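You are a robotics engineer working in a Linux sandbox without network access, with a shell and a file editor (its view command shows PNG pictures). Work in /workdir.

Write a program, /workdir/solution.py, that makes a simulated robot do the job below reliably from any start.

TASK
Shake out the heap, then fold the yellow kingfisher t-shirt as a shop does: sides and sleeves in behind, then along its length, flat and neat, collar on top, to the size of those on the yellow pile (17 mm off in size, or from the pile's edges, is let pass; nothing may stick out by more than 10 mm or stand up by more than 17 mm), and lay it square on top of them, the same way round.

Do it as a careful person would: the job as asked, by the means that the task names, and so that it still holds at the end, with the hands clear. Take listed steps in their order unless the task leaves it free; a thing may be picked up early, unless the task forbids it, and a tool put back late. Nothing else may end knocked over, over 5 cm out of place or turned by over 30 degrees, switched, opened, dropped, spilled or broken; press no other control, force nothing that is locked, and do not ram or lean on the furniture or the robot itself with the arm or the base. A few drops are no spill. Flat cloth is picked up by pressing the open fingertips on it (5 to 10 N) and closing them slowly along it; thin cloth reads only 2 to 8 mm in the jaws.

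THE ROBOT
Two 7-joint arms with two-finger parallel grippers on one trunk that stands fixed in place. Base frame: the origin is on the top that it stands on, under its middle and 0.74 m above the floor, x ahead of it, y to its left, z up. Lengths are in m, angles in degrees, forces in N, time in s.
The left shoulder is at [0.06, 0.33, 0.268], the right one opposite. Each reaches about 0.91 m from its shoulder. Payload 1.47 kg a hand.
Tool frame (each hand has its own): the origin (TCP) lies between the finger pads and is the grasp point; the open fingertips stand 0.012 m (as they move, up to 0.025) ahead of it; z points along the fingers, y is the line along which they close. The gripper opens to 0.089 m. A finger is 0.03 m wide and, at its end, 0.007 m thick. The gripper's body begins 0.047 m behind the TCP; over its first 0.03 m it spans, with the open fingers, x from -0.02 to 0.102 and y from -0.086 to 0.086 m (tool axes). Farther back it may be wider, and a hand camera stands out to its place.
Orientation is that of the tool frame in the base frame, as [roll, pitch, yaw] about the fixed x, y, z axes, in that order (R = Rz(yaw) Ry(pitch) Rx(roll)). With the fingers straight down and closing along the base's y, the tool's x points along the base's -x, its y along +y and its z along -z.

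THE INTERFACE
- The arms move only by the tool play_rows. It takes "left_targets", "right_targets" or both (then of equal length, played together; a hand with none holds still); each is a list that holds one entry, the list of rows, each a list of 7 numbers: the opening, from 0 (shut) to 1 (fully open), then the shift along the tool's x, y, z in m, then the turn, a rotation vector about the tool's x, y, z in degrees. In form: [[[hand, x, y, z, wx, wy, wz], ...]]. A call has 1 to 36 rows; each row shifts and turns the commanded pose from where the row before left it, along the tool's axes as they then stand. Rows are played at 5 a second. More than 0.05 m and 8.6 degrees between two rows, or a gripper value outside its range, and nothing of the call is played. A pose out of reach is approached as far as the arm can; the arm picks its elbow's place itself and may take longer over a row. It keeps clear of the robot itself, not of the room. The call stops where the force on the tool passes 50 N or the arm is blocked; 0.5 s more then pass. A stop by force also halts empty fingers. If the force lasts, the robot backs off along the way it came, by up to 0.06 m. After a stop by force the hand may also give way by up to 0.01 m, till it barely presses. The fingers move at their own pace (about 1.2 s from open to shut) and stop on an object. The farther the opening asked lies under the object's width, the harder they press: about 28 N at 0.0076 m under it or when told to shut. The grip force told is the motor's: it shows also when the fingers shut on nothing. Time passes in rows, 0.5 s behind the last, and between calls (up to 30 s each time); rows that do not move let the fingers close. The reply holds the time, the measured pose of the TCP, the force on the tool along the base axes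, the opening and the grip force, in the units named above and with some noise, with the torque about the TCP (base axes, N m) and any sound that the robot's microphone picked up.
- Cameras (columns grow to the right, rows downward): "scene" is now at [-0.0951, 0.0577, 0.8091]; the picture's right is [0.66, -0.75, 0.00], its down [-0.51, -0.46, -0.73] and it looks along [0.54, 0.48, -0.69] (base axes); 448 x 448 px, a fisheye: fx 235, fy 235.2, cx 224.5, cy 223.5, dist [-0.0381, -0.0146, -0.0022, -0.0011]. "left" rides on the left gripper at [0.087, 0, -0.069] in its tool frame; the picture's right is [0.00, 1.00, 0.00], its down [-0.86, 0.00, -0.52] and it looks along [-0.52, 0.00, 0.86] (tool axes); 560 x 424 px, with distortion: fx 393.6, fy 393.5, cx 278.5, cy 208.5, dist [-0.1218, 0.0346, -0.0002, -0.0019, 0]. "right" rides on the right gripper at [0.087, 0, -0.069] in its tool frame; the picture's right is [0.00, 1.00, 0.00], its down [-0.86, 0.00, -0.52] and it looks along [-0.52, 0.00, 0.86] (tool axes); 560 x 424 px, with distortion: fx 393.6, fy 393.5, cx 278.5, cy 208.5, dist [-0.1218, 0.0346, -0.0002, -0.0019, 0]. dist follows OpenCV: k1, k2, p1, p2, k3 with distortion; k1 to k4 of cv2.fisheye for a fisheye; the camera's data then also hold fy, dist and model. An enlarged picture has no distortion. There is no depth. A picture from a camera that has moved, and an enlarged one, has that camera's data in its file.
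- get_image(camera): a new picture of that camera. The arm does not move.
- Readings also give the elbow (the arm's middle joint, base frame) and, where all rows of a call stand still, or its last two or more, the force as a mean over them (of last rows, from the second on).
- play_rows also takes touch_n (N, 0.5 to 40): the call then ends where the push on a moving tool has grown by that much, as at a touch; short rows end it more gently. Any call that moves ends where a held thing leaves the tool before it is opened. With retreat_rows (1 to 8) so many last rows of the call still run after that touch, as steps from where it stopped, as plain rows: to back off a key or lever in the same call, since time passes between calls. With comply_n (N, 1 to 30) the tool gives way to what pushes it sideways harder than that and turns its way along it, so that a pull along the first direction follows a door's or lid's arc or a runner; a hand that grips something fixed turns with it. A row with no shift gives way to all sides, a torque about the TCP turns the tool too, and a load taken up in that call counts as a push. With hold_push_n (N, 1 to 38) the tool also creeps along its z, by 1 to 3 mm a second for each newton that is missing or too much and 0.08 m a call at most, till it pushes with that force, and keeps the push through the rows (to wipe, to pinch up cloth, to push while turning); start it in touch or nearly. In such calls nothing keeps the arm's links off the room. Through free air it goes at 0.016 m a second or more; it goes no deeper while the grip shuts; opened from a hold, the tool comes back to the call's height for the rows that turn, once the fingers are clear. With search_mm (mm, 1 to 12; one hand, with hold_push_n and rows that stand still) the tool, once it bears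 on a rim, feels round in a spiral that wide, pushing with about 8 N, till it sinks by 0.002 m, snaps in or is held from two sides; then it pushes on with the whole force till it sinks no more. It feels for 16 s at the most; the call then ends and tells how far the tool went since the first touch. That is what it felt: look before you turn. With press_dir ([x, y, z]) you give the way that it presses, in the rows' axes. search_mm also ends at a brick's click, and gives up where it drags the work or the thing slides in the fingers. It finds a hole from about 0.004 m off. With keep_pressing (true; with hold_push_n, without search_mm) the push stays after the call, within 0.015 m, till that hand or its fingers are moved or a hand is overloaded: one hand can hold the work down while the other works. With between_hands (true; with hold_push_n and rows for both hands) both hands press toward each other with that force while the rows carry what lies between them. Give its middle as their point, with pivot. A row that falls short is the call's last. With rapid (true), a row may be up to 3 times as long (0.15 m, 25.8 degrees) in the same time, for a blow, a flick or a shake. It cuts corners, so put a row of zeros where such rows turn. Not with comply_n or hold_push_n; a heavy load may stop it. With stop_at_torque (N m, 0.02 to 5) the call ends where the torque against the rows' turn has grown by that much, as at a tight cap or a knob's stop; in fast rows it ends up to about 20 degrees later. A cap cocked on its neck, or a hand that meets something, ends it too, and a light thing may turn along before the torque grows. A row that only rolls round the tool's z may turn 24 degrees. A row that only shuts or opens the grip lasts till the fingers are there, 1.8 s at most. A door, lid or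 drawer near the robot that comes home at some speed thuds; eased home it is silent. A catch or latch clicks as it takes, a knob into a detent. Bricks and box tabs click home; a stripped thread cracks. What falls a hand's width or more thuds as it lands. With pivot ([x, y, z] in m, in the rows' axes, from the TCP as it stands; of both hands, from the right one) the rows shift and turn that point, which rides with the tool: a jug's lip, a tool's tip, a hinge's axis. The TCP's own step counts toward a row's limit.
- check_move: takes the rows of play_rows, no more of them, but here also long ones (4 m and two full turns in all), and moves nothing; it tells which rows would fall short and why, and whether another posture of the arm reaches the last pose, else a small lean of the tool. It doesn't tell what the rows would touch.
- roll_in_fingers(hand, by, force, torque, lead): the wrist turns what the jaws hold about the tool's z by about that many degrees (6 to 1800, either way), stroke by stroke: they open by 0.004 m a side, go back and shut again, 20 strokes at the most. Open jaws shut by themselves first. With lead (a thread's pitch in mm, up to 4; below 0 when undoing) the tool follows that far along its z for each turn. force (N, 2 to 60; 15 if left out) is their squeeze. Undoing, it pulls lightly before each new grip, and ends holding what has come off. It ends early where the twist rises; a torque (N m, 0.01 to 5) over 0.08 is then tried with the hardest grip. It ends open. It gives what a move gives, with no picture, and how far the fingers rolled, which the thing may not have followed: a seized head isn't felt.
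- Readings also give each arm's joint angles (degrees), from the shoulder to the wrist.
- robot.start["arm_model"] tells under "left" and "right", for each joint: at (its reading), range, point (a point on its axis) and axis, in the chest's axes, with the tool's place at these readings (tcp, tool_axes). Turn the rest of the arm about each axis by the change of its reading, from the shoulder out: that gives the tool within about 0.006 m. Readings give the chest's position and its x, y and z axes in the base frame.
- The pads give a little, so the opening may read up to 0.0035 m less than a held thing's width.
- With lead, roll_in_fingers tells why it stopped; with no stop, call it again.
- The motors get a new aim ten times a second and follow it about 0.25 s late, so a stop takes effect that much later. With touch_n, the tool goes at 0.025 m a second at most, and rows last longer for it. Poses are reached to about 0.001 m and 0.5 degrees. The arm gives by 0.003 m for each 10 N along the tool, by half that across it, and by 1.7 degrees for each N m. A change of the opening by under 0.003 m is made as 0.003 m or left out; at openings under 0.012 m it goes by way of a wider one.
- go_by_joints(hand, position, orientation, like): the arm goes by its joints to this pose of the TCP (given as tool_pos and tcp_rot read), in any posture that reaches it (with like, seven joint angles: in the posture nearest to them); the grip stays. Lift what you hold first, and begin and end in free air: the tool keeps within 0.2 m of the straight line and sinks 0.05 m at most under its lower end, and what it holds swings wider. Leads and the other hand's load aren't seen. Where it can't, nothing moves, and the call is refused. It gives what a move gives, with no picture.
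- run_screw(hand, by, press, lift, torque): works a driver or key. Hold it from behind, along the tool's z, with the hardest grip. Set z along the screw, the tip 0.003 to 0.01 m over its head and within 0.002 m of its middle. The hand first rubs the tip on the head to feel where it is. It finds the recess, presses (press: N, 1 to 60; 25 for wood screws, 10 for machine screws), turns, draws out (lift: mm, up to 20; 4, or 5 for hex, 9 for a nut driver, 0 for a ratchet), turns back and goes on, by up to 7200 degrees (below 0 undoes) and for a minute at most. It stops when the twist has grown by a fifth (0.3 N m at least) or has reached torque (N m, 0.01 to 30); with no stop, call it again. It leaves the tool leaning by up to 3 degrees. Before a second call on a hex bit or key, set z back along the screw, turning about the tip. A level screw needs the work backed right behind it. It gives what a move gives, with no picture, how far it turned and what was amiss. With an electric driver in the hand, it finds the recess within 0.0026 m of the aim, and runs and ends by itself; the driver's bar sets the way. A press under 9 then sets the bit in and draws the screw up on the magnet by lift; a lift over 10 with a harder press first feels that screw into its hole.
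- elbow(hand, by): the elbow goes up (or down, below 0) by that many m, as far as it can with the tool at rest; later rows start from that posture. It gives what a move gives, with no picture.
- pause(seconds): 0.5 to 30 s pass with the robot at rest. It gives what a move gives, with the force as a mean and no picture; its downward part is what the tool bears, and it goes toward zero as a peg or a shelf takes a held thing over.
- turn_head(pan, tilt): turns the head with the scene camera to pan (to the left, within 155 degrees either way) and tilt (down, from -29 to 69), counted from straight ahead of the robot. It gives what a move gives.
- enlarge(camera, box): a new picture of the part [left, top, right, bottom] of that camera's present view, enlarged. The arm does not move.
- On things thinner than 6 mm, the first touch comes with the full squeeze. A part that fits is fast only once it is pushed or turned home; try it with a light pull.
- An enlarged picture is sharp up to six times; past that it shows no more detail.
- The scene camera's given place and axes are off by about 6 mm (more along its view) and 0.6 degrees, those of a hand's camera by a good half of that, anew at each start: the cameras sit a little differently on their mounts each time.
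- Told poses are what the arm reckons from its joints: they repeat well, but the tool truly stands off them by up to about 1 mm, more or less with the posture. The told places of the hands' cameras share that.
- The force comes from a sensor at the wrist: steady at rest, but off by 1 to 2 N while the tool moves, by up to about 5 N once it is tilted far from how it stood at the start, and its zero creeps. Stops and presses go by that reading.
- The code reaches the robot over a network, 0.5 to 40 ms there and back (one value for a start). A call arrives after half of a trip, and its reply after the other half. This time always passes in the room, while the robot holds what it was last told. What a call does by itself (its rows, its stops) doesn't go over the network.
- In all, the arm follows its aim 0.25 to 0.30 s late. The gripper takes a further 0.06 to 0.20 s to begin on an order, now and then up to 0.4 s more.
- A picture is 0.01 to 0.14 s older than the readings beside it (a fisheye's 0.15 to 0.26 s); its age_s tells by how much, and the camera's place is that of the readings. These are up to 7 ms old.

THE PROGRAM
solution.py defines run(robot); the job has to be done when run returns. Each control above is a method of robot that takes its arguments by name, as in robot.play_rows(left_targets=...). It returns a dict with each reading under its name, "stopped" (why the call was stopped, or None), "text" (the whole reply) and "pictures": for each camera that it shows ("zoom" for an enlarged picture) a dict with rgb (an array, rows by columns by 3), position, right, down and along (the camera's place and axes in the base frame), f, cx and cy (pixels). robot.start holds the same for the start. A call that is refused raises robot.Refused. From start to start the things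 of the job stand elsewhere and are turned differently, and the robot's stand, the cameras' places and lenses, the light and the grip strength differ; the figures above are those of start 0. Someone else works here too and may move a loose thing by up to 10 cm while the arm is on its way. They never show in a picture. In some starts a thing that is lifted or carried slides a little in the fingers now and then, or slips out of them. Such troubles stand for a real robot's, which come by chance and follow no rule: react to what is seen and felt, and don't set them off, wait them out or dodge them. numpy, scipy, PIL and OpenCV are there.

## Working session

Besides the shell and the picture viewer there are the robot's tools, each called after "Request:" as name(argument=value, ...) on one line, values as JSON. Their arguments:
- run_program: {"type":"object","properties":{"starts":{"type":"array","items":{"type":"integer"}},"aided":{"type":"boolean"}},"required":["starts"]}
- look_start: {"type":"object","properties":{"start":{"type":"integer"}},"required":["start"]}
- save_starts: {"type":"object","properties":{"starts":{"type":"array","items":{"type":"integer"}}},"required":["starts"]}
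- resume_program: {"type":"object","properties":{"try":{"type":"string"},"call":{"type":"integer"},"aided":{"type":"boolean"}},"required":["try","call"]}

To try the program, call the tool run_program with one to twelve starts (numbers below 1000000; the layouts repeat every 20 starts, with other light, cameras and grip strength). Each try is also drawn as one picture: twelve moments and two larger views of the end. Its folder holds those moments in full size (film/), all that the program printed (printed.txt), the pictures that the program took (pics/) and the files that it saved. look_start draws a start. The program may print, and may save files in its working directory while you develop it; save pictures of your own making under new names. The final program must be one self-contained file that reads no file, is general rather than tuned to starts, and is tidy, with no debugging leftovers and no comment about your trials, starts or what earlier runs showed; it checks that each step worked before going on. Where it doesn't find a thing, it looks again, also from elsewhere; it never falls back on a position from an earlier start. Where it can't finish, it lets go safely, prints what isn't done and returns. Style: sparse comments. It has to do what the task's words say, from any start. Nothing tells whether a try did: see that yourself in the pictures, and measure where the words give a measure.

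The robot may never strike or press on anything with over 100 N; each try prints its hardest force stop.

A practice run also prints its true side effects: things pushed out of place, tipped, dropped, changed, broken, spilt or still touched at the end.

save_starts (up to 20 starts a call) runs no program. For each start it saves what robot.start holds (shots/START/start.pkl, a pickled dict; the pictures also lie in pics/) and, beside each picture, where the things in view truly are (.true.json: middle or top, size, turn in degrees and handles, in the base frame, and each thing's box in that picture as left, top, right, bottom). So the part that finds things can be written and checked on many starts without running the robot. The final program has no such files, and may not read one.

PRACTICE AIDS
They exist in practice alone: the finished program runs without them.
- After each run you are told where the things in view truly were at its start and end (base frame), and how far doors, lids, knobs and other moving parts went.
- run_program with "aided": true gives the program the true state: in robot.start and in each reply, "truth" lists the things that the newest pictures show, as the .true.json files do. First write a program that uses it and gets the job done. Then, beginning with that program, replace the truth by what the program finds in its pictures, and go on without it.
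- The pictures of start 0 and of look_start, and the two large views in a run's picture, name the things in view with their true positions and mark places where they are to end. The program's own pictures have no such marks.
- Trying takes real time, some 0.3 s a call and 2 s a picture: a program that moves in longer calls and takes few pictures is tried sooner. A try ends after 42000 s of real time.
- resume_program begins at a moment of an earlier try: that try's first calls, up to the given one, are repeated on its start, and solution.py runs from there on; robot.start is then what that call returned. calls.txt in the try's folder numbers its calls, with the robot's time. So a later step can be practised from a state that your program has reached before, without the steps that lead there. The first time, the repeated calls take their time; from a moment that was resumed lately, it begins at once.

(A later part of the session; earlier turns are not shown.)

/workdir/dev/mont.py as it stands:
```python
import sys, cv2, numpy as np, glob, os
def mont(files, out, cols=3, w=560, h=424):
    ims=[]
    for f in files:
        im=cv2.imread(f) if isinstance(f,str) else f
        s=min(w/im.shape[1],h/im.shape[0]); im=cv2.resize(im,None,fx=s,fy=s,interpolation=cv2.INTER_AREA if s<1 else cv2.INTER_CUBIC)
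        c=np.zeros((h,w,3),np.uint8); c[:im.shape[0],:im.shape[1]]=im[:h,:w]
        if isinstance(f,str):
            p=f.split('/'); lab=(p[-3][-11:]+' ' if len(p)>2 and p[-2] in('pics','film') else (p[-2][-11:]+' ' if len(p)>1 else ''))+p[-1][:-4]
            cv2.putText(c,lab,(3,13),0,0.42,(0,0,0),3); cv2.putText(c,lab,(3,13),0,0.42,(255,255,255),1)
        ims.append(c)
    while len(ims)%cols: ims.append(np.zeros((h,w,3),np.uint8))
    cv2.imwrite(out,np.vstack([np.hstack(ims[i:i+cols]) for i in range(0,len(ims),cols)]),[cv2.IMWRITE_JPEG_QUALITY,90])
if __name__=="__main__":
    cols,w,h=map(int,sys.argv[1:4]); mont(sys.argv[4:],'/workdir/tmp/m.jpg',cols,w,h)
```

View /workdir/tmp/m.jpg

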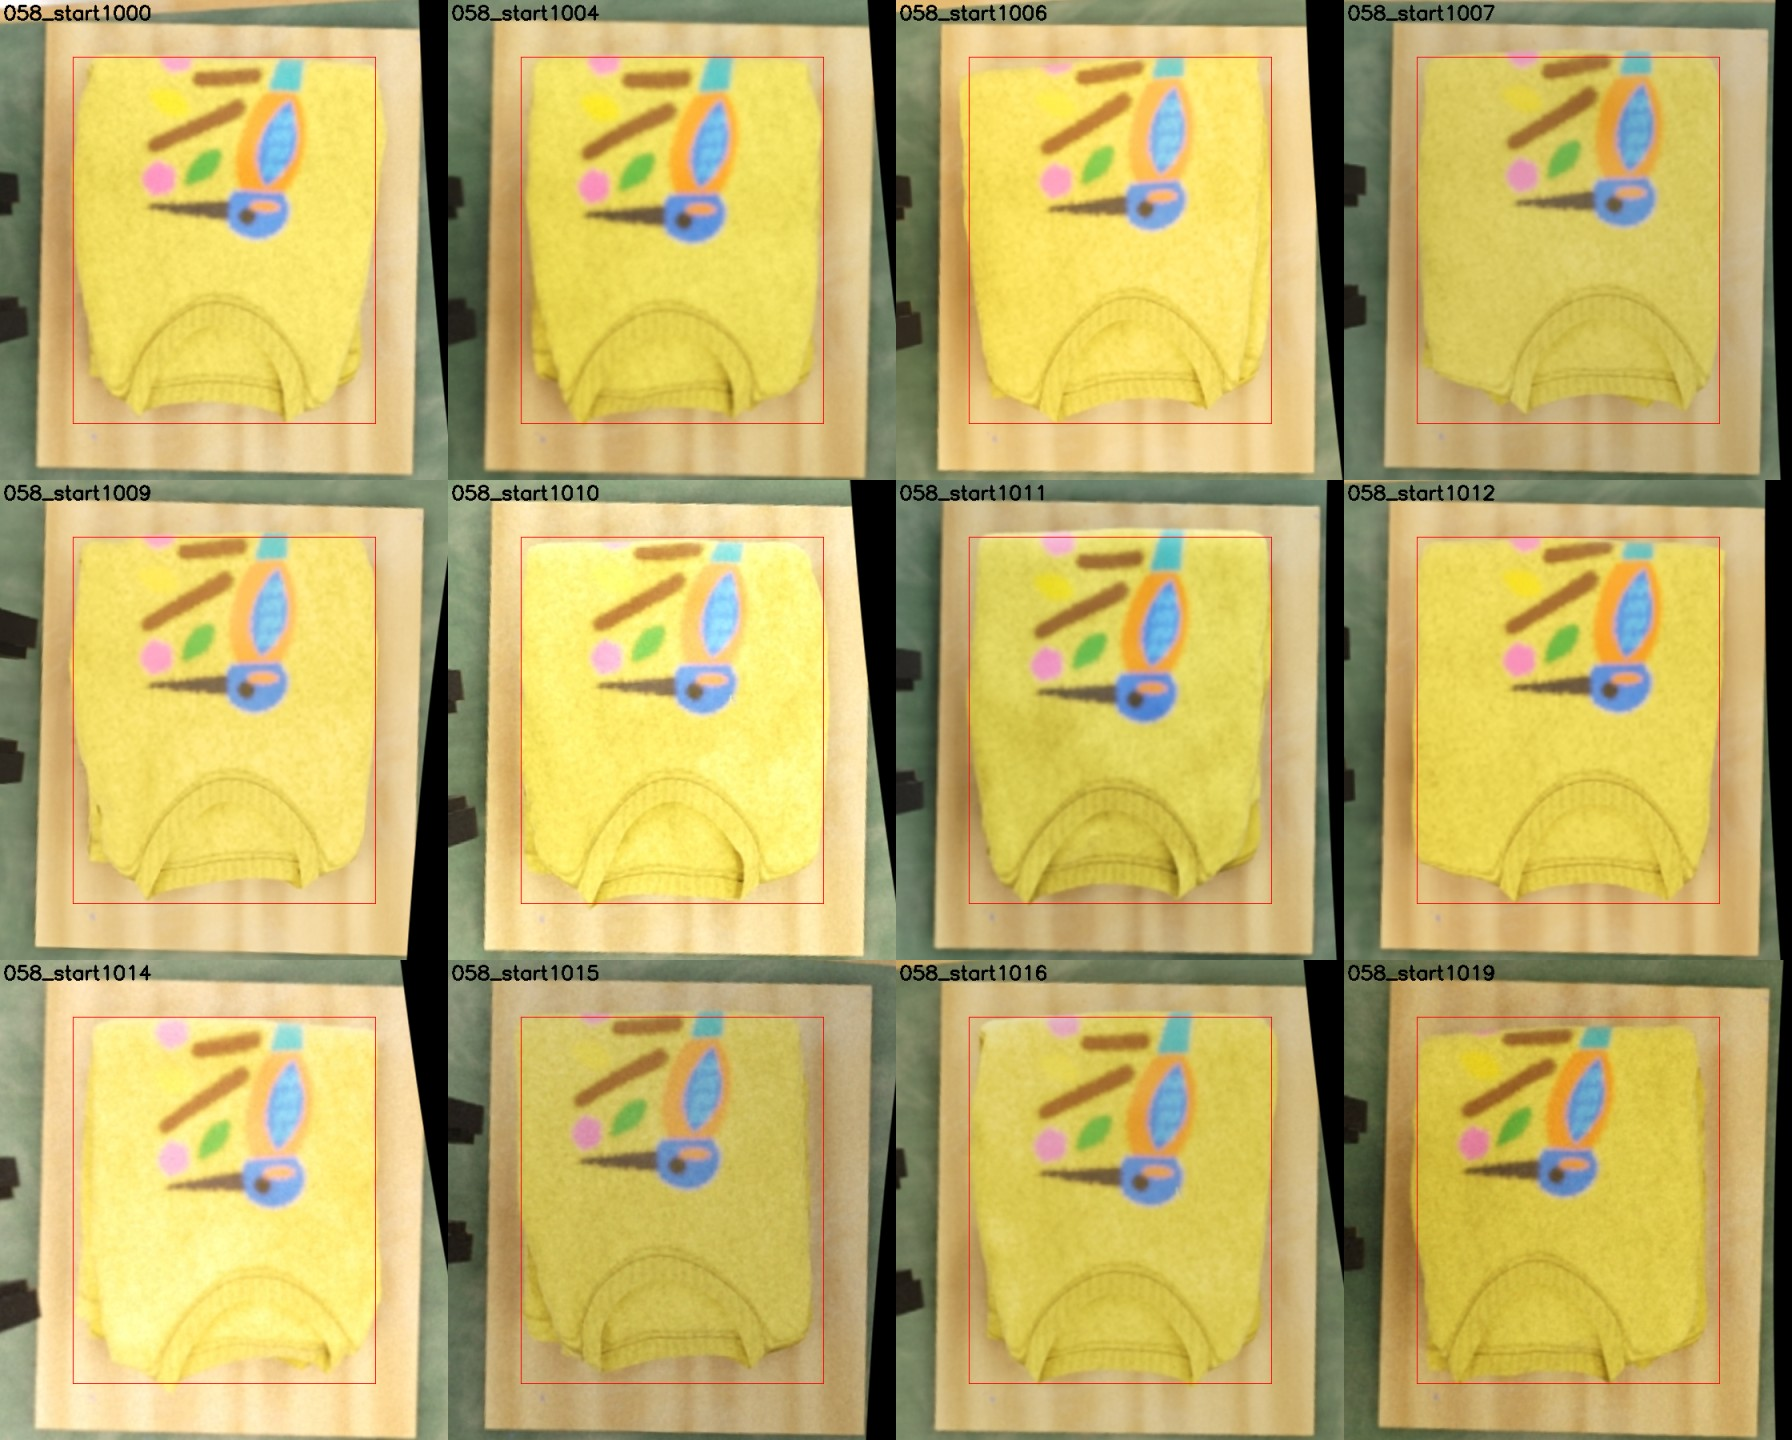

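```bash
cd /workdir && cat > tmp/t76.py <<'EOF'
import sys
for run in sys.argv[1:]:
    L=[l.split() for l in open(run+'/calls.txt') if l[0].isdigit()]
    t0=0; s=''; print(run)
    for n,t,_,c in (l[:4] for l in L):
        t=float(t)
        if c=='enlarge': print('  ',s,'Z#'+n); s=''
        elif c=='get_image': s+='I '
        elif c=='go_by_joints': s+='J '
        else: s+='%.1f '%(t-t0)
        t0=t
    print('  ',s)
EOF
python3 tmp/t76.py runs/058_start1014 runs/058_start1016 runs/058_start1009 runs/058_start1007
```

```text
runs/058_start1014
   1.2 J J I  Z#5
    Z#6
   J I J I J J I J I J I J I J I  Z#22
   J I J J J 1.1  Z#29
   1.5 2.4 3.9 1.0 0.7 0.8 0.7 0.8 0.8 0.7 0.8 0.7 0.8 2.2  Z#44
   5.4 1.7 1.8 J J I  Z#51
   J J 1.2  Z#55
   1.4 2.4 3.2 2.5  Z#60
   4.8 2.1 2.0 J J I  Z#67
   J J 7.1 1.1 J J I  Z#75
   J J 1.5  Z#79
   1.4 2.9 3.0 2.1 1.8 7.9 3.8 1.7 J J I  Z#91
   J J 1.5  Z#95
   1.4 3.0 3.0 2.0 1.7 7.8 4.0 0.9 J J I  Z#107
   J J 1.9  Z#111
   1.5 2.9 1.7  Z#115
   3.9 3.8 1.9 J J I  Z#122
   J 7.9 3.1 1.0 J J I J I J I  Z#134
   J J 1.4  Z#138
   1.4 1.6 1.4 1.1 1.2 1.5 I I 2.8  Z#148
   4.1  Z#150
   4.4 2.3 2.9 J J 1.0 0.7 0.8 0.7 0.8 0.7 0.8 0.7 1.0 7.8 0.7 1.0 6.6 0.9 6.4 0.9 J 6.2 0.9 J 5.8 1.0 J 5.9 1.0 J I J I 
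runs/058_start1016
   1.1 J J I  Z#5
    Z#6
   J I J I J J I J I J I J I J I  Z#22
   J I J J J 1.2  Z#29
   1.5 2.4 4.0 0.8 1.0 1.1 0.8 1.0 0.7 0.9 0.9 0.9 2.2  Z#43
   5.7 1.8 1.8 J J I  Z#50
   J J 2.0  Z#54
   1.5 2.4 3.2 2.6  Z#59
   4.8 2.1 2.1 J J I  Z#66
   J J 7.2 1.2 J J I  Z#74
   J J 1.4  Z#78
   1.4 2.4 3.1 2.8 1.8 7.8 4.0 1.8 J J I  Z#90
   J J 2.3  Z#94
   1.5 2.4 3.2 2.0 1.8 7.9 4.1 1.2 J J I  Z#106
   J J 2.1  Z#110
   1.5 2.4 1.6  Z#114
   3.9 2.8 2.0 J J I  Z#121
   J 8.7 2.3 1.0 J J I J I J I  Z#133
   J J 1.2  Z#137
   1.5 2.5 1.6 I I 2.9  Z#144
   4.1  Z#146
   4.0 2.1 2.2 J J 1.0 0.8 0.8 0.8 0.8 0.8 1.0 7.8 0.8 1.0 6.6 1.0 6.2 1.0 J 6.2 1.0 J 5.8 1.0 J 5.8 1.0 J I J I 
runs/058_start1009
   1.4 J J I  Z#5
    Z#6
   J I J I J J I J I J I J I J I  Z#22
   J I J J J 1.9  Z#29
   1.4 2.3 4.0 1.5 0.7 0.9 0.7 0.7 0.9 0.7 0.9 0.8 0.8 2.1  Z#44
   5.6 1.7 1.3 J J I  Z#51
   J J 1.1  Z#55
   1.4 2.4 3.1 2.5  Z#60
   7.9 2.7 1.3 J J I  Z#67
   J J 1.9  Z#71
   1.4 2.3 4.9 2.7  Z#76
   4.7 2.0 2.1 J J I  Z#83
   J J 7.7 0.9 J J I  Z#91
   J J 1.5  Z#95
   1.4 2.3 3.1 2.7 2.5 7.7 4.0 0.9 J J I  Z#107
   J J 1.4  Z#111
   1.4 2.4 3.7 2.7 1.7 8.5 4.0 0.9 J J I  Z#123
   J J 1.9  Z#127
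   1.6 2.3 1.3 1.5  Z#132
   3.9 2.3 1.9 J J I  Z#139
   J 8.6 2.3 1.0 J J I J I J I  Z#151
   J J 1.2  Z#155
   1.5 2.3 1.1 I I 2.8  Z#162
   4.0  Z#164
   3.7 2.0 2.8 J J 0.9 0.7 0.7 0.9 0.7 0.7 0.8 0.7 0.9 7.8 0.7 0.9 6.3 0.9 6.4 0.9 J 6.1 1.0 J 6.5 0.9 J 5.8 0.9 J I J I 
runs/058_start1007
   1.1 J J I  Z#5
    Z#6
   J I J I J J I J I J I J I J I  Z#22
   J I J J J 1.2  Z#29
   1.5 2.4 3.9 1.0 1.0 0.8 0.8 0.8 0.8 0.8 0.8 0.8 0.8 3.0  Z#44
   5.5 1.8 1.4 J J I  Z#51
   J J 1.2  Z#55
   1.3 1.2 J J I  Z#61
   J J 1.2  Z#65
   1.5 2.4 3.4 3.3  Z#70
   7.4 2.0 1.4 J J I  Z#77
   J J 1.2  Z#81
   2.1 2.4 5.3 2.5  Z#86
   4.9 2.0 2.9 J J I  Z#93
   J J 7.2 1.0 J J I  Z#101
   J J 1.5  Z#105
   1.5 2.9 3.2 2.0 1.8 7.9 4.0 1.0 J J I  Z#117
   J J 1.6  Z#121
   1.5 2.4 3.2 2.1 1.9 7.8 4.0 1.2 J J I  Z#133
   J J 1.2  Z#137
   1.4 2.4 1.3 1.1 1.9  Z#143
   4.1 2.8 2.0 J J I  Z#150
   J 8.7 2.4 1.0 J J I J I J I  Z#162
   J J 1.2  Z#166
   1.6 3.0 1.2 I I 3.0  Z#173
   4.1  Z#175
   4.0 2.1 2.3 J J 1.0 0.9 0.8 0.8 1.0 7.8 0.8 1.0 6.6 1.0 6.4 1.0 J 6.2 1.0 J 5.8 1.0 J 5.9 1.0 J I J I 
```

Request:
run_program(starts=[1101,1102,1103,1105,1108,1113,1117,1118])

```text
start 1101: the program ran to its end; ended at 392 s after 191 calls; force stops 0; side effects: none; picture: runs/059_start1101/film.png
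truly, at the start (base frame, m): yellow kingfisher t-shirt middle [0.299, 0.087, 0.032], its own corners (two of the hem, then the upper outer ends) [[0.295, 0.166, 0.001], [0.304, 0.094, 0.001], [0.201, 0.038, 0.001], [0.376, 0.142, 0.001]], the middle of its top edge [0.277, 0.003, 0.005], 20% lying open; folded yellow t-shirt middle [0.341, 0.427, 0.043], turned 96.0 degrees; folded yellow t-shirt middle [0.33, 0.418, 0.022], turned 94.0 degrees; shirt ware board middle [0.337, 0.422, 0.006], turned 95.0 degrees
truly, at the end (base frame, m): yellow kingfisher t-shirt middle [0.362, 0.425, 0.064], its own corners (two of the hem, then the upper outer ends) [[0.278, 0.399, 0.057], [0.263, 0.448, 0.063], [0.382, 0.395, 0.062], [0.377, 0.476, 0.072]], the middle of its top edge [0.236, 0.413, 0.055], 28% lying open; folded yellow t-shirt middle [0.341, 0.427, 0.043], turned 96.0 degrees; folded yellow t-shirt middle [0.33, 0.418, 0.022], turned 94.0 degrees; shirt ware board middle [0.337, 0.422, 0.006], turned 95.0 degrees

start 1102: the program ran to its end; ended at 1136 s after 576 calls; force stops 0; side effects: none; picture: runs/059_start1102/film.png
truly, at the start (base frame, m): yellow kingfisher t-shirt middle [0.281, 0.093, 0.032], its own corners (two of the hem, then the upper outer ends) [[0.285, 0.014, 0.001], [0.276, 0.086, 0.001], [0.379, 0.142, 0.001], [0.204, 0.038, 0.001]], the middle of its top edge [0.303, 0.177, 0.005], 21% lying open; folded yellow t-shirt middle [0.366, 0.402, 0.043], turned 95.0 degrees; folded yellow t-shirt middle [0.354, 0.394, 0.022], turned 93.0 degrees; shirt ware board middle [0.361, 0.397, 0.006], turned 94.0 degrees
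truly, at the end (base frame, m): yellow kingfisher t-shirt middle [0.368, 0.409, 0.064], its own corners (two of the hem, then the upper outer ends) [[0.289, 0.387, 0.061], [0.255, 0.431, 0.057], [0.373, 0.341, 0.065], [0.332, 0.44, 0.066]], the middle of its top edge [0.251, 0.403, 0.055], 28% lying open; folded yellow t-shirt middle [0.359, 0.403, 0.043], turned 96.0 degrees; folded yellow t-shirt middle [0.348, 0.394, 0.022], turned 94.0 degrees; shirt ware board middle [0.361, 0.397, 0.006], turned 94.0 degrees

start 1103: the program ran to its end; ended at 356 s after 180 calls; force stops 0; side effects: none; picture: runs/059_start1103/film.png
truly, at the start (base frame, m): yellow kingfisher t-shirt middle [0.281, 0.093, 0.032], its own corners (two of the hem, then the upper outer ends) [[0.285, 0.014, 0.001], [0.276, 0.086, 0.001], [0.379, 0.142, 0.001], [0.204, 0.038, 0.001]], the middle of its top edge [0.303, 0.177, 0.005], 21% lying open; folded yellow t-shirt middle [0.34, 0.417, 0.043], turned 104.0 degrees; folded yellow t-shirt middle [0.33, 0.405, 0.022], turned 102.0 degrees; shirt ware board middle [0.336, 0.412, 0.006], turned 103.0 degrees
truly, at the end (base frame, m): yellow kingfisher t-shirt middle [0.354, 0.42, 0.064], its own corners (two of the hem, then the upper outer ends) [[0.271, 0.396, 0.066], [0.26, 0.426, 0.065], [0.381, 0.376, 0.063], [0.326, 0.472, 0.07]], the middle of its top edge [0.234, 0.393, 0.055], 28% lying open; folded yellow t-shirt middle [0.34, 0.417, 0.043], turned 104.0 degrees; folded yellow t-shirt middle [0.33, 0.405, 0.022], turned 102.0 degrees; shirt ware board middle [0.336, 0.412, 0.006], turned 103.0 degrees

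start 1105: the program ran to its end; ended at 401 s after 197 calls; force stops 0; side effects: none; picture: runs/059_start1105/film.png
truly, at the start (base frame, m): yellow kingfisher t-shirt middle [0.299, 0.087, 0.032], its own corners (two of the hem, then the upper outer ends) [[0.295, 0.166, 0.001], [0.304, 0.094, 0.001], [0.201, 0.038, 0.001], [0.376, 0.142, 0.001]], the middle of its top edge [0.277, 0.003, 0.005], 20% lying open; folded yellow t-shirt middle [0.339, 0.43, 0.043], turned 95.0 degrees; folded yellow t-shirt middle [0.327, 0.422, 0.022], turned 92.0 degrees; shirt ware board middle [0.334, 0.424, 0.006], turned 94.0 degrees
truly, at the end (base frame, m): yellow kingfisher t-shirt middle [0.353, 0.43, 0.065], its own corners (two of the hem, then the upper outer ends) [[0.275, 0.421, 0.06], [0.255, 0.452, 0.059], [0.4, 0.406, 0.062], [0.306, 0.43, 0.075]], the middle of its top edge [0.23, 0.434, 0.055], 27% lying open; folded yellow t-shirt middle [0.339, 0.43, 0.043], turned 95.0 degrees; folded yellow t-shirt middle [0.327, 0.422, 0.022], turned 92.0 degrees; shirt ware board middle [0.334, 0.425, 0.006], turned 94.0 degrees

start 1108: the program ran to its end; ended at 369 s after 184 calls; force stops 0; side effects: none; picture: runs/059_start1108/film.png
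truly, at the start (base frame, m): yellow kingfisher t-shirt middle [0.281, 0.093, 0.032], its own corners (two of the hem, then the upper outer ends) [[0.285, 0.014, 0.001], [0.276, 0.086, 0.001], [0.379, 0.142, 0.001], [0.204, 0.038, 0.001]], the middle of its top edge [0.303, 0.177, 0.005], 21% lying open; folded yellow t-shirt middle [0.351, 0.397, 0.043], turned 87.0 degrees; folded yellow t-shirt middle [0.341, 0.397, 0.022], turned 84.0 degrees; shirt ware board middle [0.345, 0.393, 0.006], turned 86.0 degrees
truly, at the end (base frame, m): yellow kingfisher t-shirt middle [0.364, 0.391, 0.065], its own corners (two of the hem, then the upper outer ends) [[0.296, 0.399, 0.063], [0.27, 0.434, 0.061], [0.393, 0.356, 0.064], [0.348, 0.436, 0.071]], the middle of its top edge [0.244, 0.416, 0.055], 27% lying open; folded yellow t-shirt middle [0.351, 0.397, 0.043], turned 87.0 degrees; folded yellow t-shirt middle [0.341, 0.397, 0.022], turned 84.0 degrees; shirt ware board middle [0.345, 0.393, 0.006], turned 86.0 degrees

start 1113: the program ran to its end; ended at 403 s after 208 calls; force stops 0; side effects: none; picture: runs/059_start1113/film.png
truly, at the start (base frame, m): yellow kingfisher t-shirt middle [0.299, 0.087, 0.032], its own corners (two of the hem, then the upper outer ends) [[0.295, 0.166, 0.001], [0.304, 0.094, 0.001], [0.201, 0.038, 0.001], [0.376, 0.142, 0.001]], the middle of its top edge [0.277, 0.003, 0.005], 20% lying open; folded yellow t-shirt middle [0.338, 0.424, 0.043], turned 94.0 degrees; folded yellow t-shirt middle [0.326, 0.417, 0.022], turned 91.0 degrees; shirt ware board middle [0.333, 0.419, 0.006], turned 93.0 degrees
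truly, at the end (base frame, m): yellow kingfisher t-shirt middle [0.356, 0.42, 0.064], its own corners (two of the hem, then the upper outer ends) [[0.251, 0.416, 0.067], [0.242, 0.453, 0.067], [0.387, 0.388, 0.065], [0.362, 0.481, 0.076]], the middle of its top edge [0.241, 0.425, 0.067], 26% lying open; folded yellow t-shirt middle [0.338, 0.424, 0.043], turned 94.0 degrees; folded yellow t-shirt middle [0.326, 0.417, 0.022], turned 91.0 degrees; shirt ware board middle [0.333, 0.419, 0.006], turned 93.0 degrees

start 1117: the program ran to its end; ended at 470 s after 237 calls; force stops 0; side effects: none; picture: runs/059_start1117/film.png
truly, at the start (base frame, m): yellow kingfisher t-shirt middle [0.299, 0.087, 0.032], its own corners (two of the hem, then the upper outer ends) [[0.295, 0.166, 0.001], [0.304, 0.094, 0.001], [0.201, 0.038, 0.001], [0.376, 0.142, 0.001]], the middle of its top edge [0.277, 0.003, 0.005], 20% lying open; folded yellow t-shirt middle [0.337, 0.408, 0.043], turned 91.0 degrees; folded yellow t-shirt middle [0.327, 0.405, 0.022], turned 88.0 degrees; shirt ware board middle [0.332, 0.404, 0.006], turned 90.0 degrees
truly, at the end (base frame, m): yellow kingfisher t-shirt middle [0.348, 0.409, 0.064], its own corners (two of the hem, then the upper outer ends) [[0.261, 0.41, 0.06], [0.25, 0.452, 0.062], [0.343, 0.368, 0.063], [0.339, 0.465, 0.068]], the middle of its top edge [0.226, 0.401, 0.055], 29% lying open; folded yellow t-shirt middle [0.337, 0.409, 0.043], turned 91.0 degrees; folded yellow t-shirt middle [0.327, 0.405, 0.022], turned 88.0 degrees; shirt ware board middle [0.332, 0.404, 0.006], turned 90.0 degrees

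start 1118: the program ran to its end; ended at 401 s after 196 calls; force stops 0; side effects: none; picture: runs/059_start1118/film.png
truly, at the start (base frame, m): yellow kingfisher t-shirt middle [0.299, 0.087, 0.032], its own corners (two of the hem, then the upper outer ends) [[0.295, 0.166, 0.001], [0.304, 0.094, 0.001], [0.201, 0.038, 0.001], [0.376, 0.142, 0.001]], the middle of its top edge [0.277, 0.003, 0.005], 20% lying open; folded yellow t-shirt middle [0.335, 0.392, 0.043], turned 97.0 degrees; folded yellow t-shirt middle [0.323, 0.383, 0.022], turned 94.0 degrees; shirt ware board middle [0.33, 0.387, 0.006], turned 95.0 degrees
truly, at the end (base frame, m): yellow kingfisher t-shirt middle [0.354, 0.393, 0.065], its own corners (two of the hem, then the upper outer ends) [[0.271, 0.382, 0.061], [0.257, 0.41, 0.061], [0.371, 0.356, 0.065], [0.334, 0.451, 0.072]], the middle of its top edge [0.228, 0.375, 0.055], 28% lying open; folded yellow t-shirt middle [0.335, 0.392, 0.043], turned 97.0 degrees; folded yellow t-shirt middle [0.323, 0.383, 0.022], turned 94.0 degrees; shirt ware board middle [0.33, 0.387, 0.006], turned 95.0 degrees
```

```bash
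cd /workdir && cmp solution.py tmp/final_058.py && ls runs | tail -10 && python3 tmp/ev.py runs/059_*
```

```text
058_start1016
058_start1019
059_start1101
059_start1102
059_start1103
059_start1105
059_start1108
059_start1113
059_start1117
059_start1118
059_start1101 pic 221 u -111  117 v -104   92 W 196 L 229 [170, 181, 191, 194, 188] 
059_start1102 pic 616 u -129  108 v  -91  109 W 200 L 237 [177, 186, 188, 188, 156] 
059_start1103 pic 209 u -114  116 v  -94   92 W 186 L 230 [173, 178, 183, 184, 181] 
059_start1105 pic 226 u -118  114 v  -91   94 W 185 L 233 [172, 179, 183, 183, 181] 
059_start1108 pic 215 u -121  113 v  -95   88 W 182 L 233 [173, 177, 179, 179, 179] 
059_start1113 pic 239 u -108  115 v -103   94 W 197 L 224 [179, 178, 190, 190, 184] 
059_start1117 pic 270 u -120  108 v  -99   98 W 197 L 229 [185, 189, 190, 190, 183] 
059_start1118 pic 225 u -117  119 v  -95   92 W 187 L 236 [173, 177, 184, 186, 177] 
```

```bash
cd /workdir && cat tmp/ev.py; echo ------; cat tmp/t71.py; echo -----; cat tmp/t76.py
```

```text
import sys,os,glob,json,pickle,cv2,numpy as np,types; sys.path.insert(0,'/workdir/dev')
import mont
from mock import pic
m=types.ModuleType('x'); exec(open('/workdir/tmp/final_057.py').read(),m.__dict__)
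PILES=((0.368, 0.393, -4.0),(0.341, 0.427, 6.0),(0.366, 0.402, 5.0),(0.34, 0.417, 14.0),(0.34, 0.399, -6.0),(0.339, 0.43, 5.0),(0.358, 0.394, -4.0),(0.362, 0.412, 0.0),(0.351, 0.397, -3.0),(0.334, 0.427, 6.0),(0.334, 0.391, -6.0),(0.334, 0.404, -1.0),(0.358, 0.388, -2.0),(0.338, 0.424, 4.0),(0.337, 0.412, -9.0),(0.354, 0.395, 5.0),(0.35, 0.413, -7.0),(0.337, 0.408, 1.0),(0.335, 0.392, 7.0),(0.339, 0.413, 1.0))
def num(s): return int(os.path.basename(s).split('_')[0])
def pics(run): return sorted(glob.glob('/workdir/runs/%s/pics/*.png'%run),key=num)
def name(f): n=f[:-4].split('_')[-1]; return {'zoom':'scene'}.get(n,n)
def fixes(run):
    c='/workdir/runs/%s/fix.pkl'%run
    if not os.path.exists(c):
        fs=[f for f in pics(run) if num(f)>0]; i=[k for k,f in enumerate(fs) if f.endswith('zoom.png')][0]
        pickle.dump(m.calibrate([m.Cam(pic(f),name(f),0.0887) for f in fs[i:i+6]]),open(c,'wb'))
    return pickle.load(open(c,'rb'))
def cam(run,f,op=0.0887):
    if isinstance(f,int): f=[g for g in pics(run) if num(g)==f][0]
    return m.Cam(pic(f),name(f),op).corrected(fixes(run)[name(f)])
def pile(run):
    p=PILES[int(run.split('start')[1])%20]; return m.Frame(p[:2],p[2])
def plan(c,z,box=(40,620,200,800)):
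    rgb,_=m.plan_view(c,c.rgb,z); return np.ascontiguousarray(rgb[box[0]:box[1],box[2]:box[3],::-1].astype(np.uint8)[::-1,::-1])
if __name__=='__main__':
    ims=[]
    for run in sys.argv[1:]:
        run=run.replace('runs/','').strip('/'); f=pile(run)
        tops=[s for s in pics(run) if s.endswith('left.png') and json.load(open(s[:-3]+'json'))['along'][2]<-0.97 and abs(json.load(open(s[:-3]+'json'))['position'][1]-f.origin[1])<0.03]
        z=0.068; c=cam(run,tops[-1])
        o=[o for o in m.blobs(m.cloth_mask(c,z),0.01) if np.linalg.norm(o.mean(0)-f.origin)<0.1][0]
        uv=f.of(o); w=[round(1000*(m.edge_at(uv,1,u)-m.edge_at(uv,-1,u))) for u in (-0.075,-0.04,0,0.04,0.09)]
        print(run,'pic',num(tops[-1]),'u %4.0f %4.0f v %4.0f %4.0f W %3.0f L %3.0f %s'%(*(1000*np.r_[uv[:,0].min(),uv[:,0].max(),uv[:,1].min(),uv[:,1].max(),np.ptp(uv[:,1]),np.ptp(uv[:,0])]),w),open('/workdir/runs/%s/printed.txt'%run).read().strip())
        u,v=np.meshgrid(np.arange(0.15,-0.15,-0.0005),np.arange(0.14,-0.14,-0.0005),indexing='ij')
        pts=np.dstack([f.origin+u[...,None]*f.U+v[...,None]*f.V,np.full(u.shape,z)])
        im=np.ascontiguousarray(cv2.remap(c.rgb,c.project(pts).astype(np.float32),None,cv2.INTER_LINEAR)[:,:,::-1])
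        cv2.rectangle(im,(280-189,300-229),(280+189,300+229),(0,0,255),1); cv2.putText(im,run,(4,24),0,0.8,(0,0,0),2)
        ims.append(im)
    mont.mont(ims,'/workdir/tmp/m.jpg',3 if len(ims)<=6 else 4,448,480)
------
import sys; sys.path.insert(0,'/workdir/tmp')
from ev import *
run=sys.argv[1].replace('runs/','').strip('/'); a,b=int(sys.argv[2]),int(sys.argv[3]); f=pile(run); ims=[]
for s in pics(run):
    if not a<=num(s)<=b: continue
    j=json.load(open(s[:-3]+'json'))
    if s.endswith('zoom.png') or (s.endswith('left.png') and j['along'][2]<-0.97 and abs(j['position'][1]-f.origin[1])<0.03):
        im=cv2.resize(cv2.imread(s),(220,220),interpolation=cv2.INTER_AREA); cv2.putText(im,str(num(s)),(4,18),0,0.6,(0,0,255),2); ims.append(im)
print(len(ims)); mont.mont(ims,'/workdir/tmp/m.jpg',8,220,220)
-----
import sys
for run in sys.argv[1:]:
    L=[l.split() for l in open(run+'/calls.txt') if l[0].isdigit()]
    t0=0; s=''; print(run)
    for n,t,_,c in (l[:4] for l in L):
        t=float(t)
        if c=='enlarge': print('  ',s,'Z#'+n); s=''
        elif c=='get_image': s+='I '
        elif c=='go_by_joints': s+='J '
        else: s+='%.1f '%(t-t0)
        t0=t
    print('  ',s)
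```

View /workdir/tmp/m.jpg

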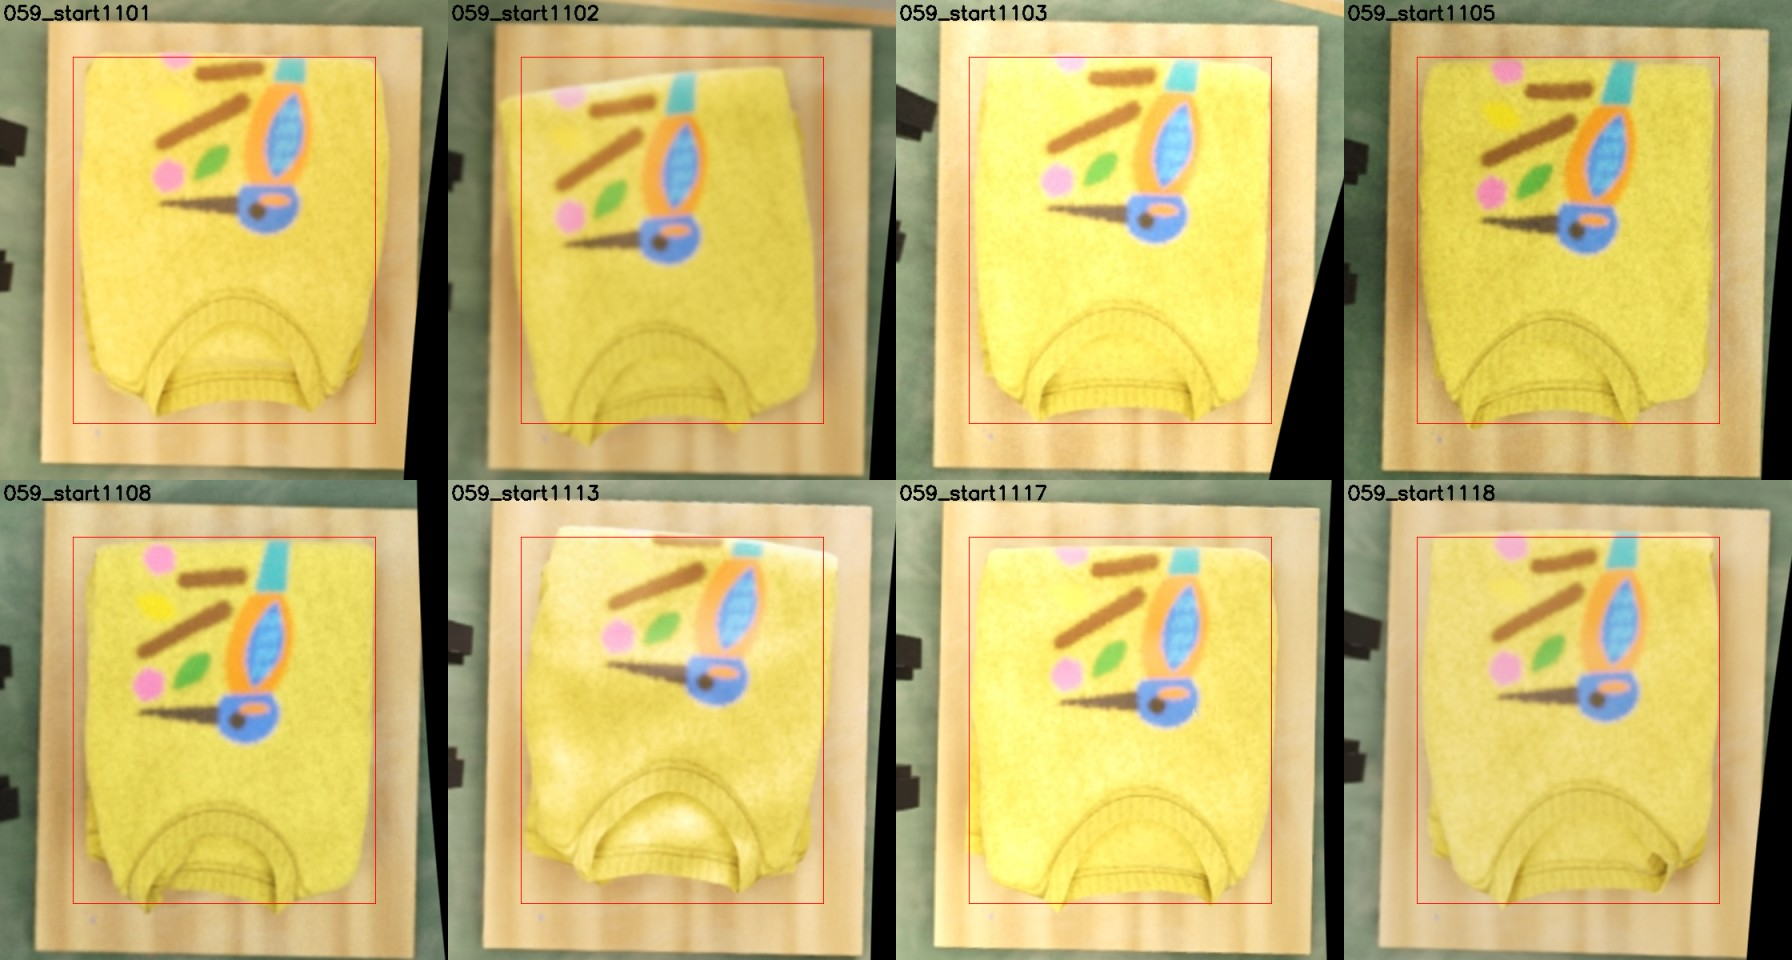

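```bash
cd /workdir && ls runs/059_start1102 runs/059_start1102/film; wc -l solution.py
```

```text
runs/059_start1102:
calls.txt
film
film.png
fix.pkl
pics
printed.txt
solution.py

runs/059_start1102/film:
00_0s.png
01_48s.png
02_127s.png
03_196s.png
04_349s.png
05_473s.png
06_596s.png
07_651s.png
08_806s.png
09_898s.png
10_1098s.png
11_1136s.png
1292 solution.py
```

View /workdir/runs/059_start1102/film.png

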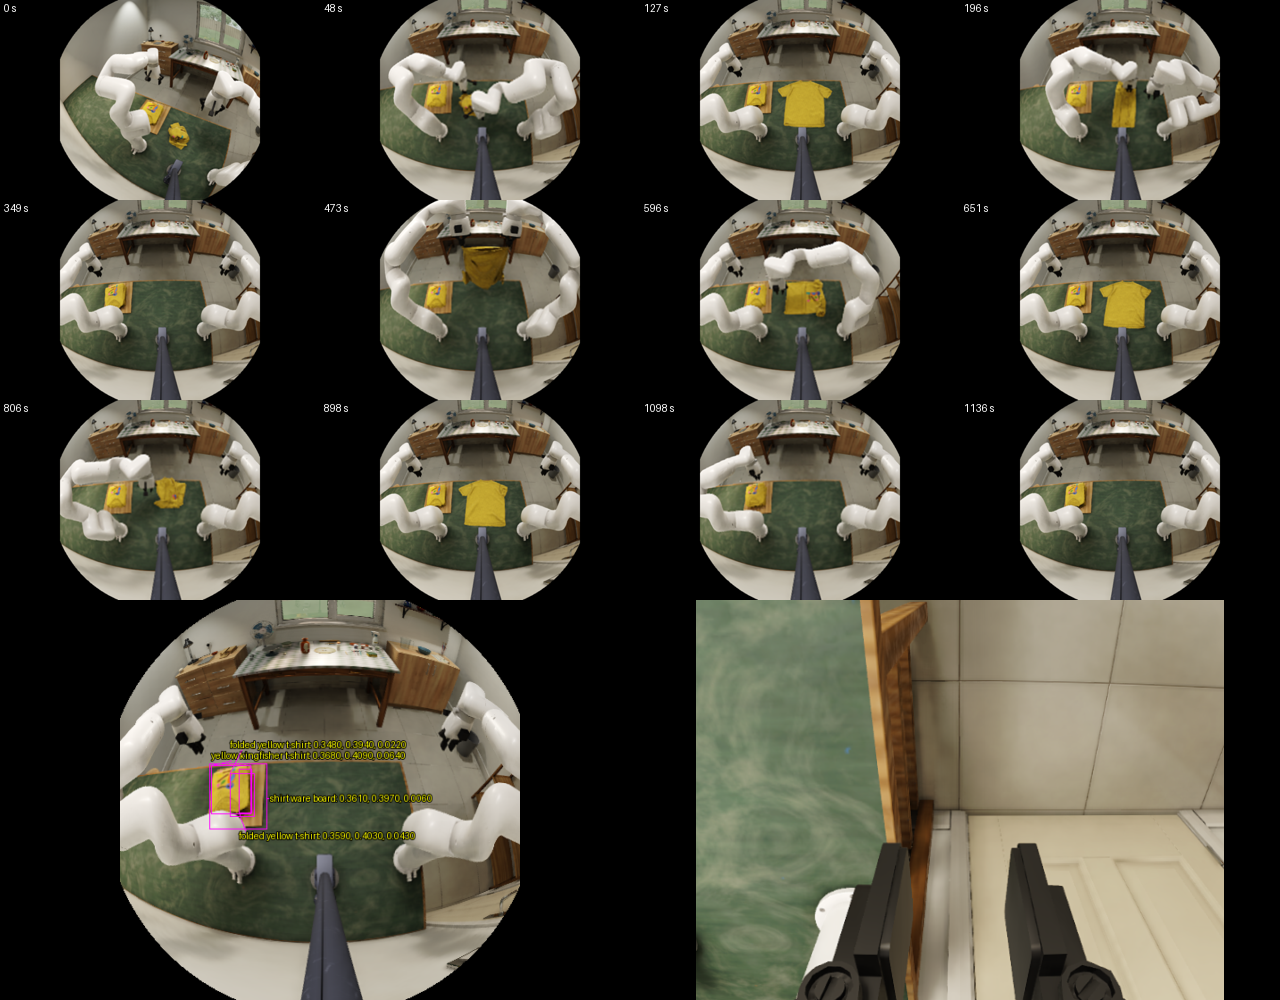

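View /workdir/runs/059_start1113/film.png

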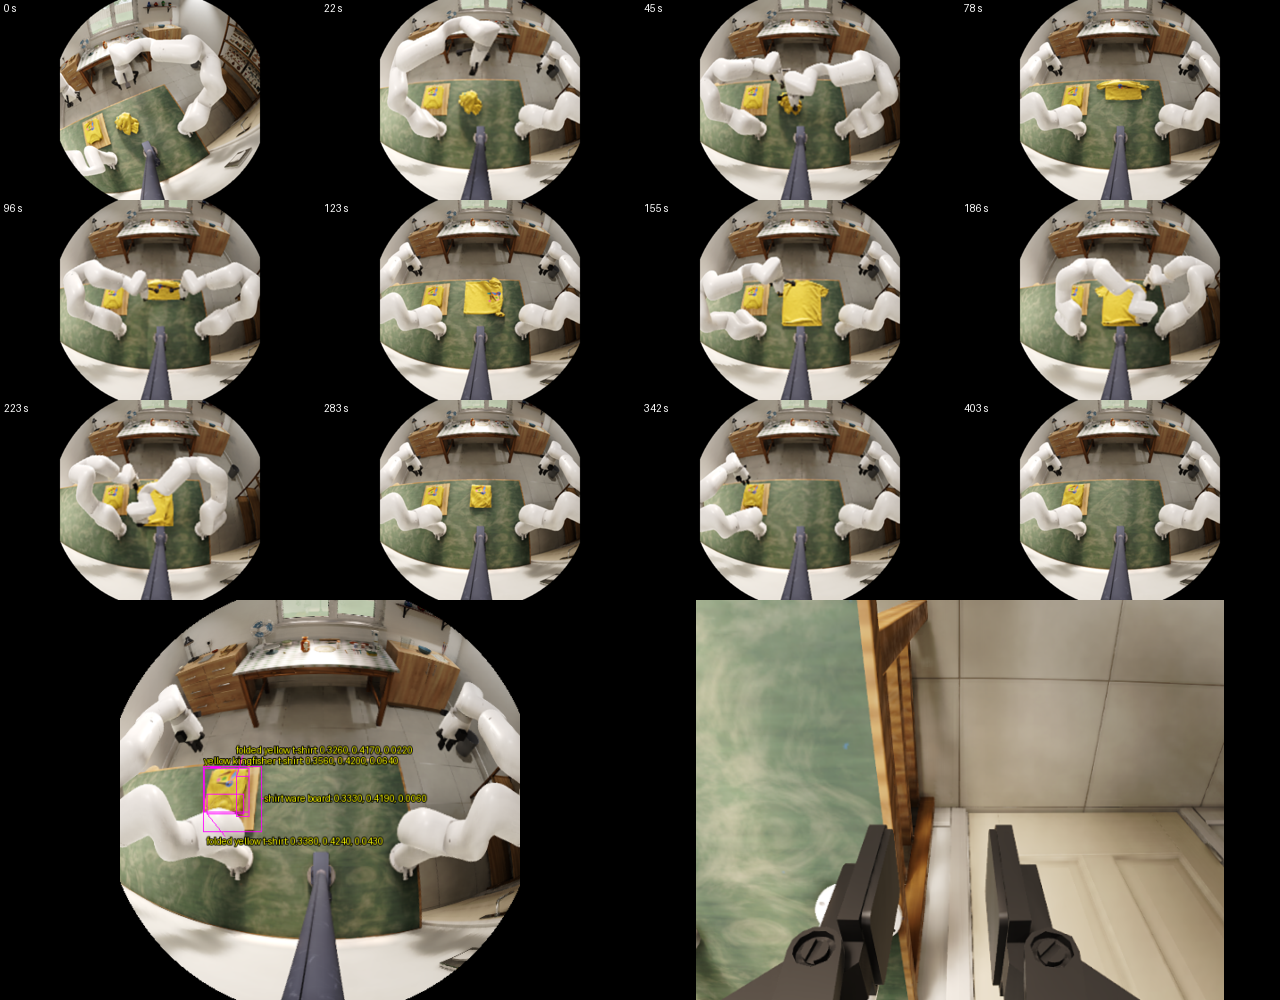

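```bash
cd /workdir && python3 tmp/t71.py 059_start1102 15 620 && cp tmp/m.jpg tmp/m1102.jpg && python3 tmp/t71.py 059_start1113 1 620 && cp tmp/m.jpg tmp/m1113.jpg && python3 tmp/t71.py 059_start1117 1 620 && cp tmp/m.jpg tmp/m1117.jpg
```

```text
75
29
34
```

View /workdir/tmp/m1102.jpg

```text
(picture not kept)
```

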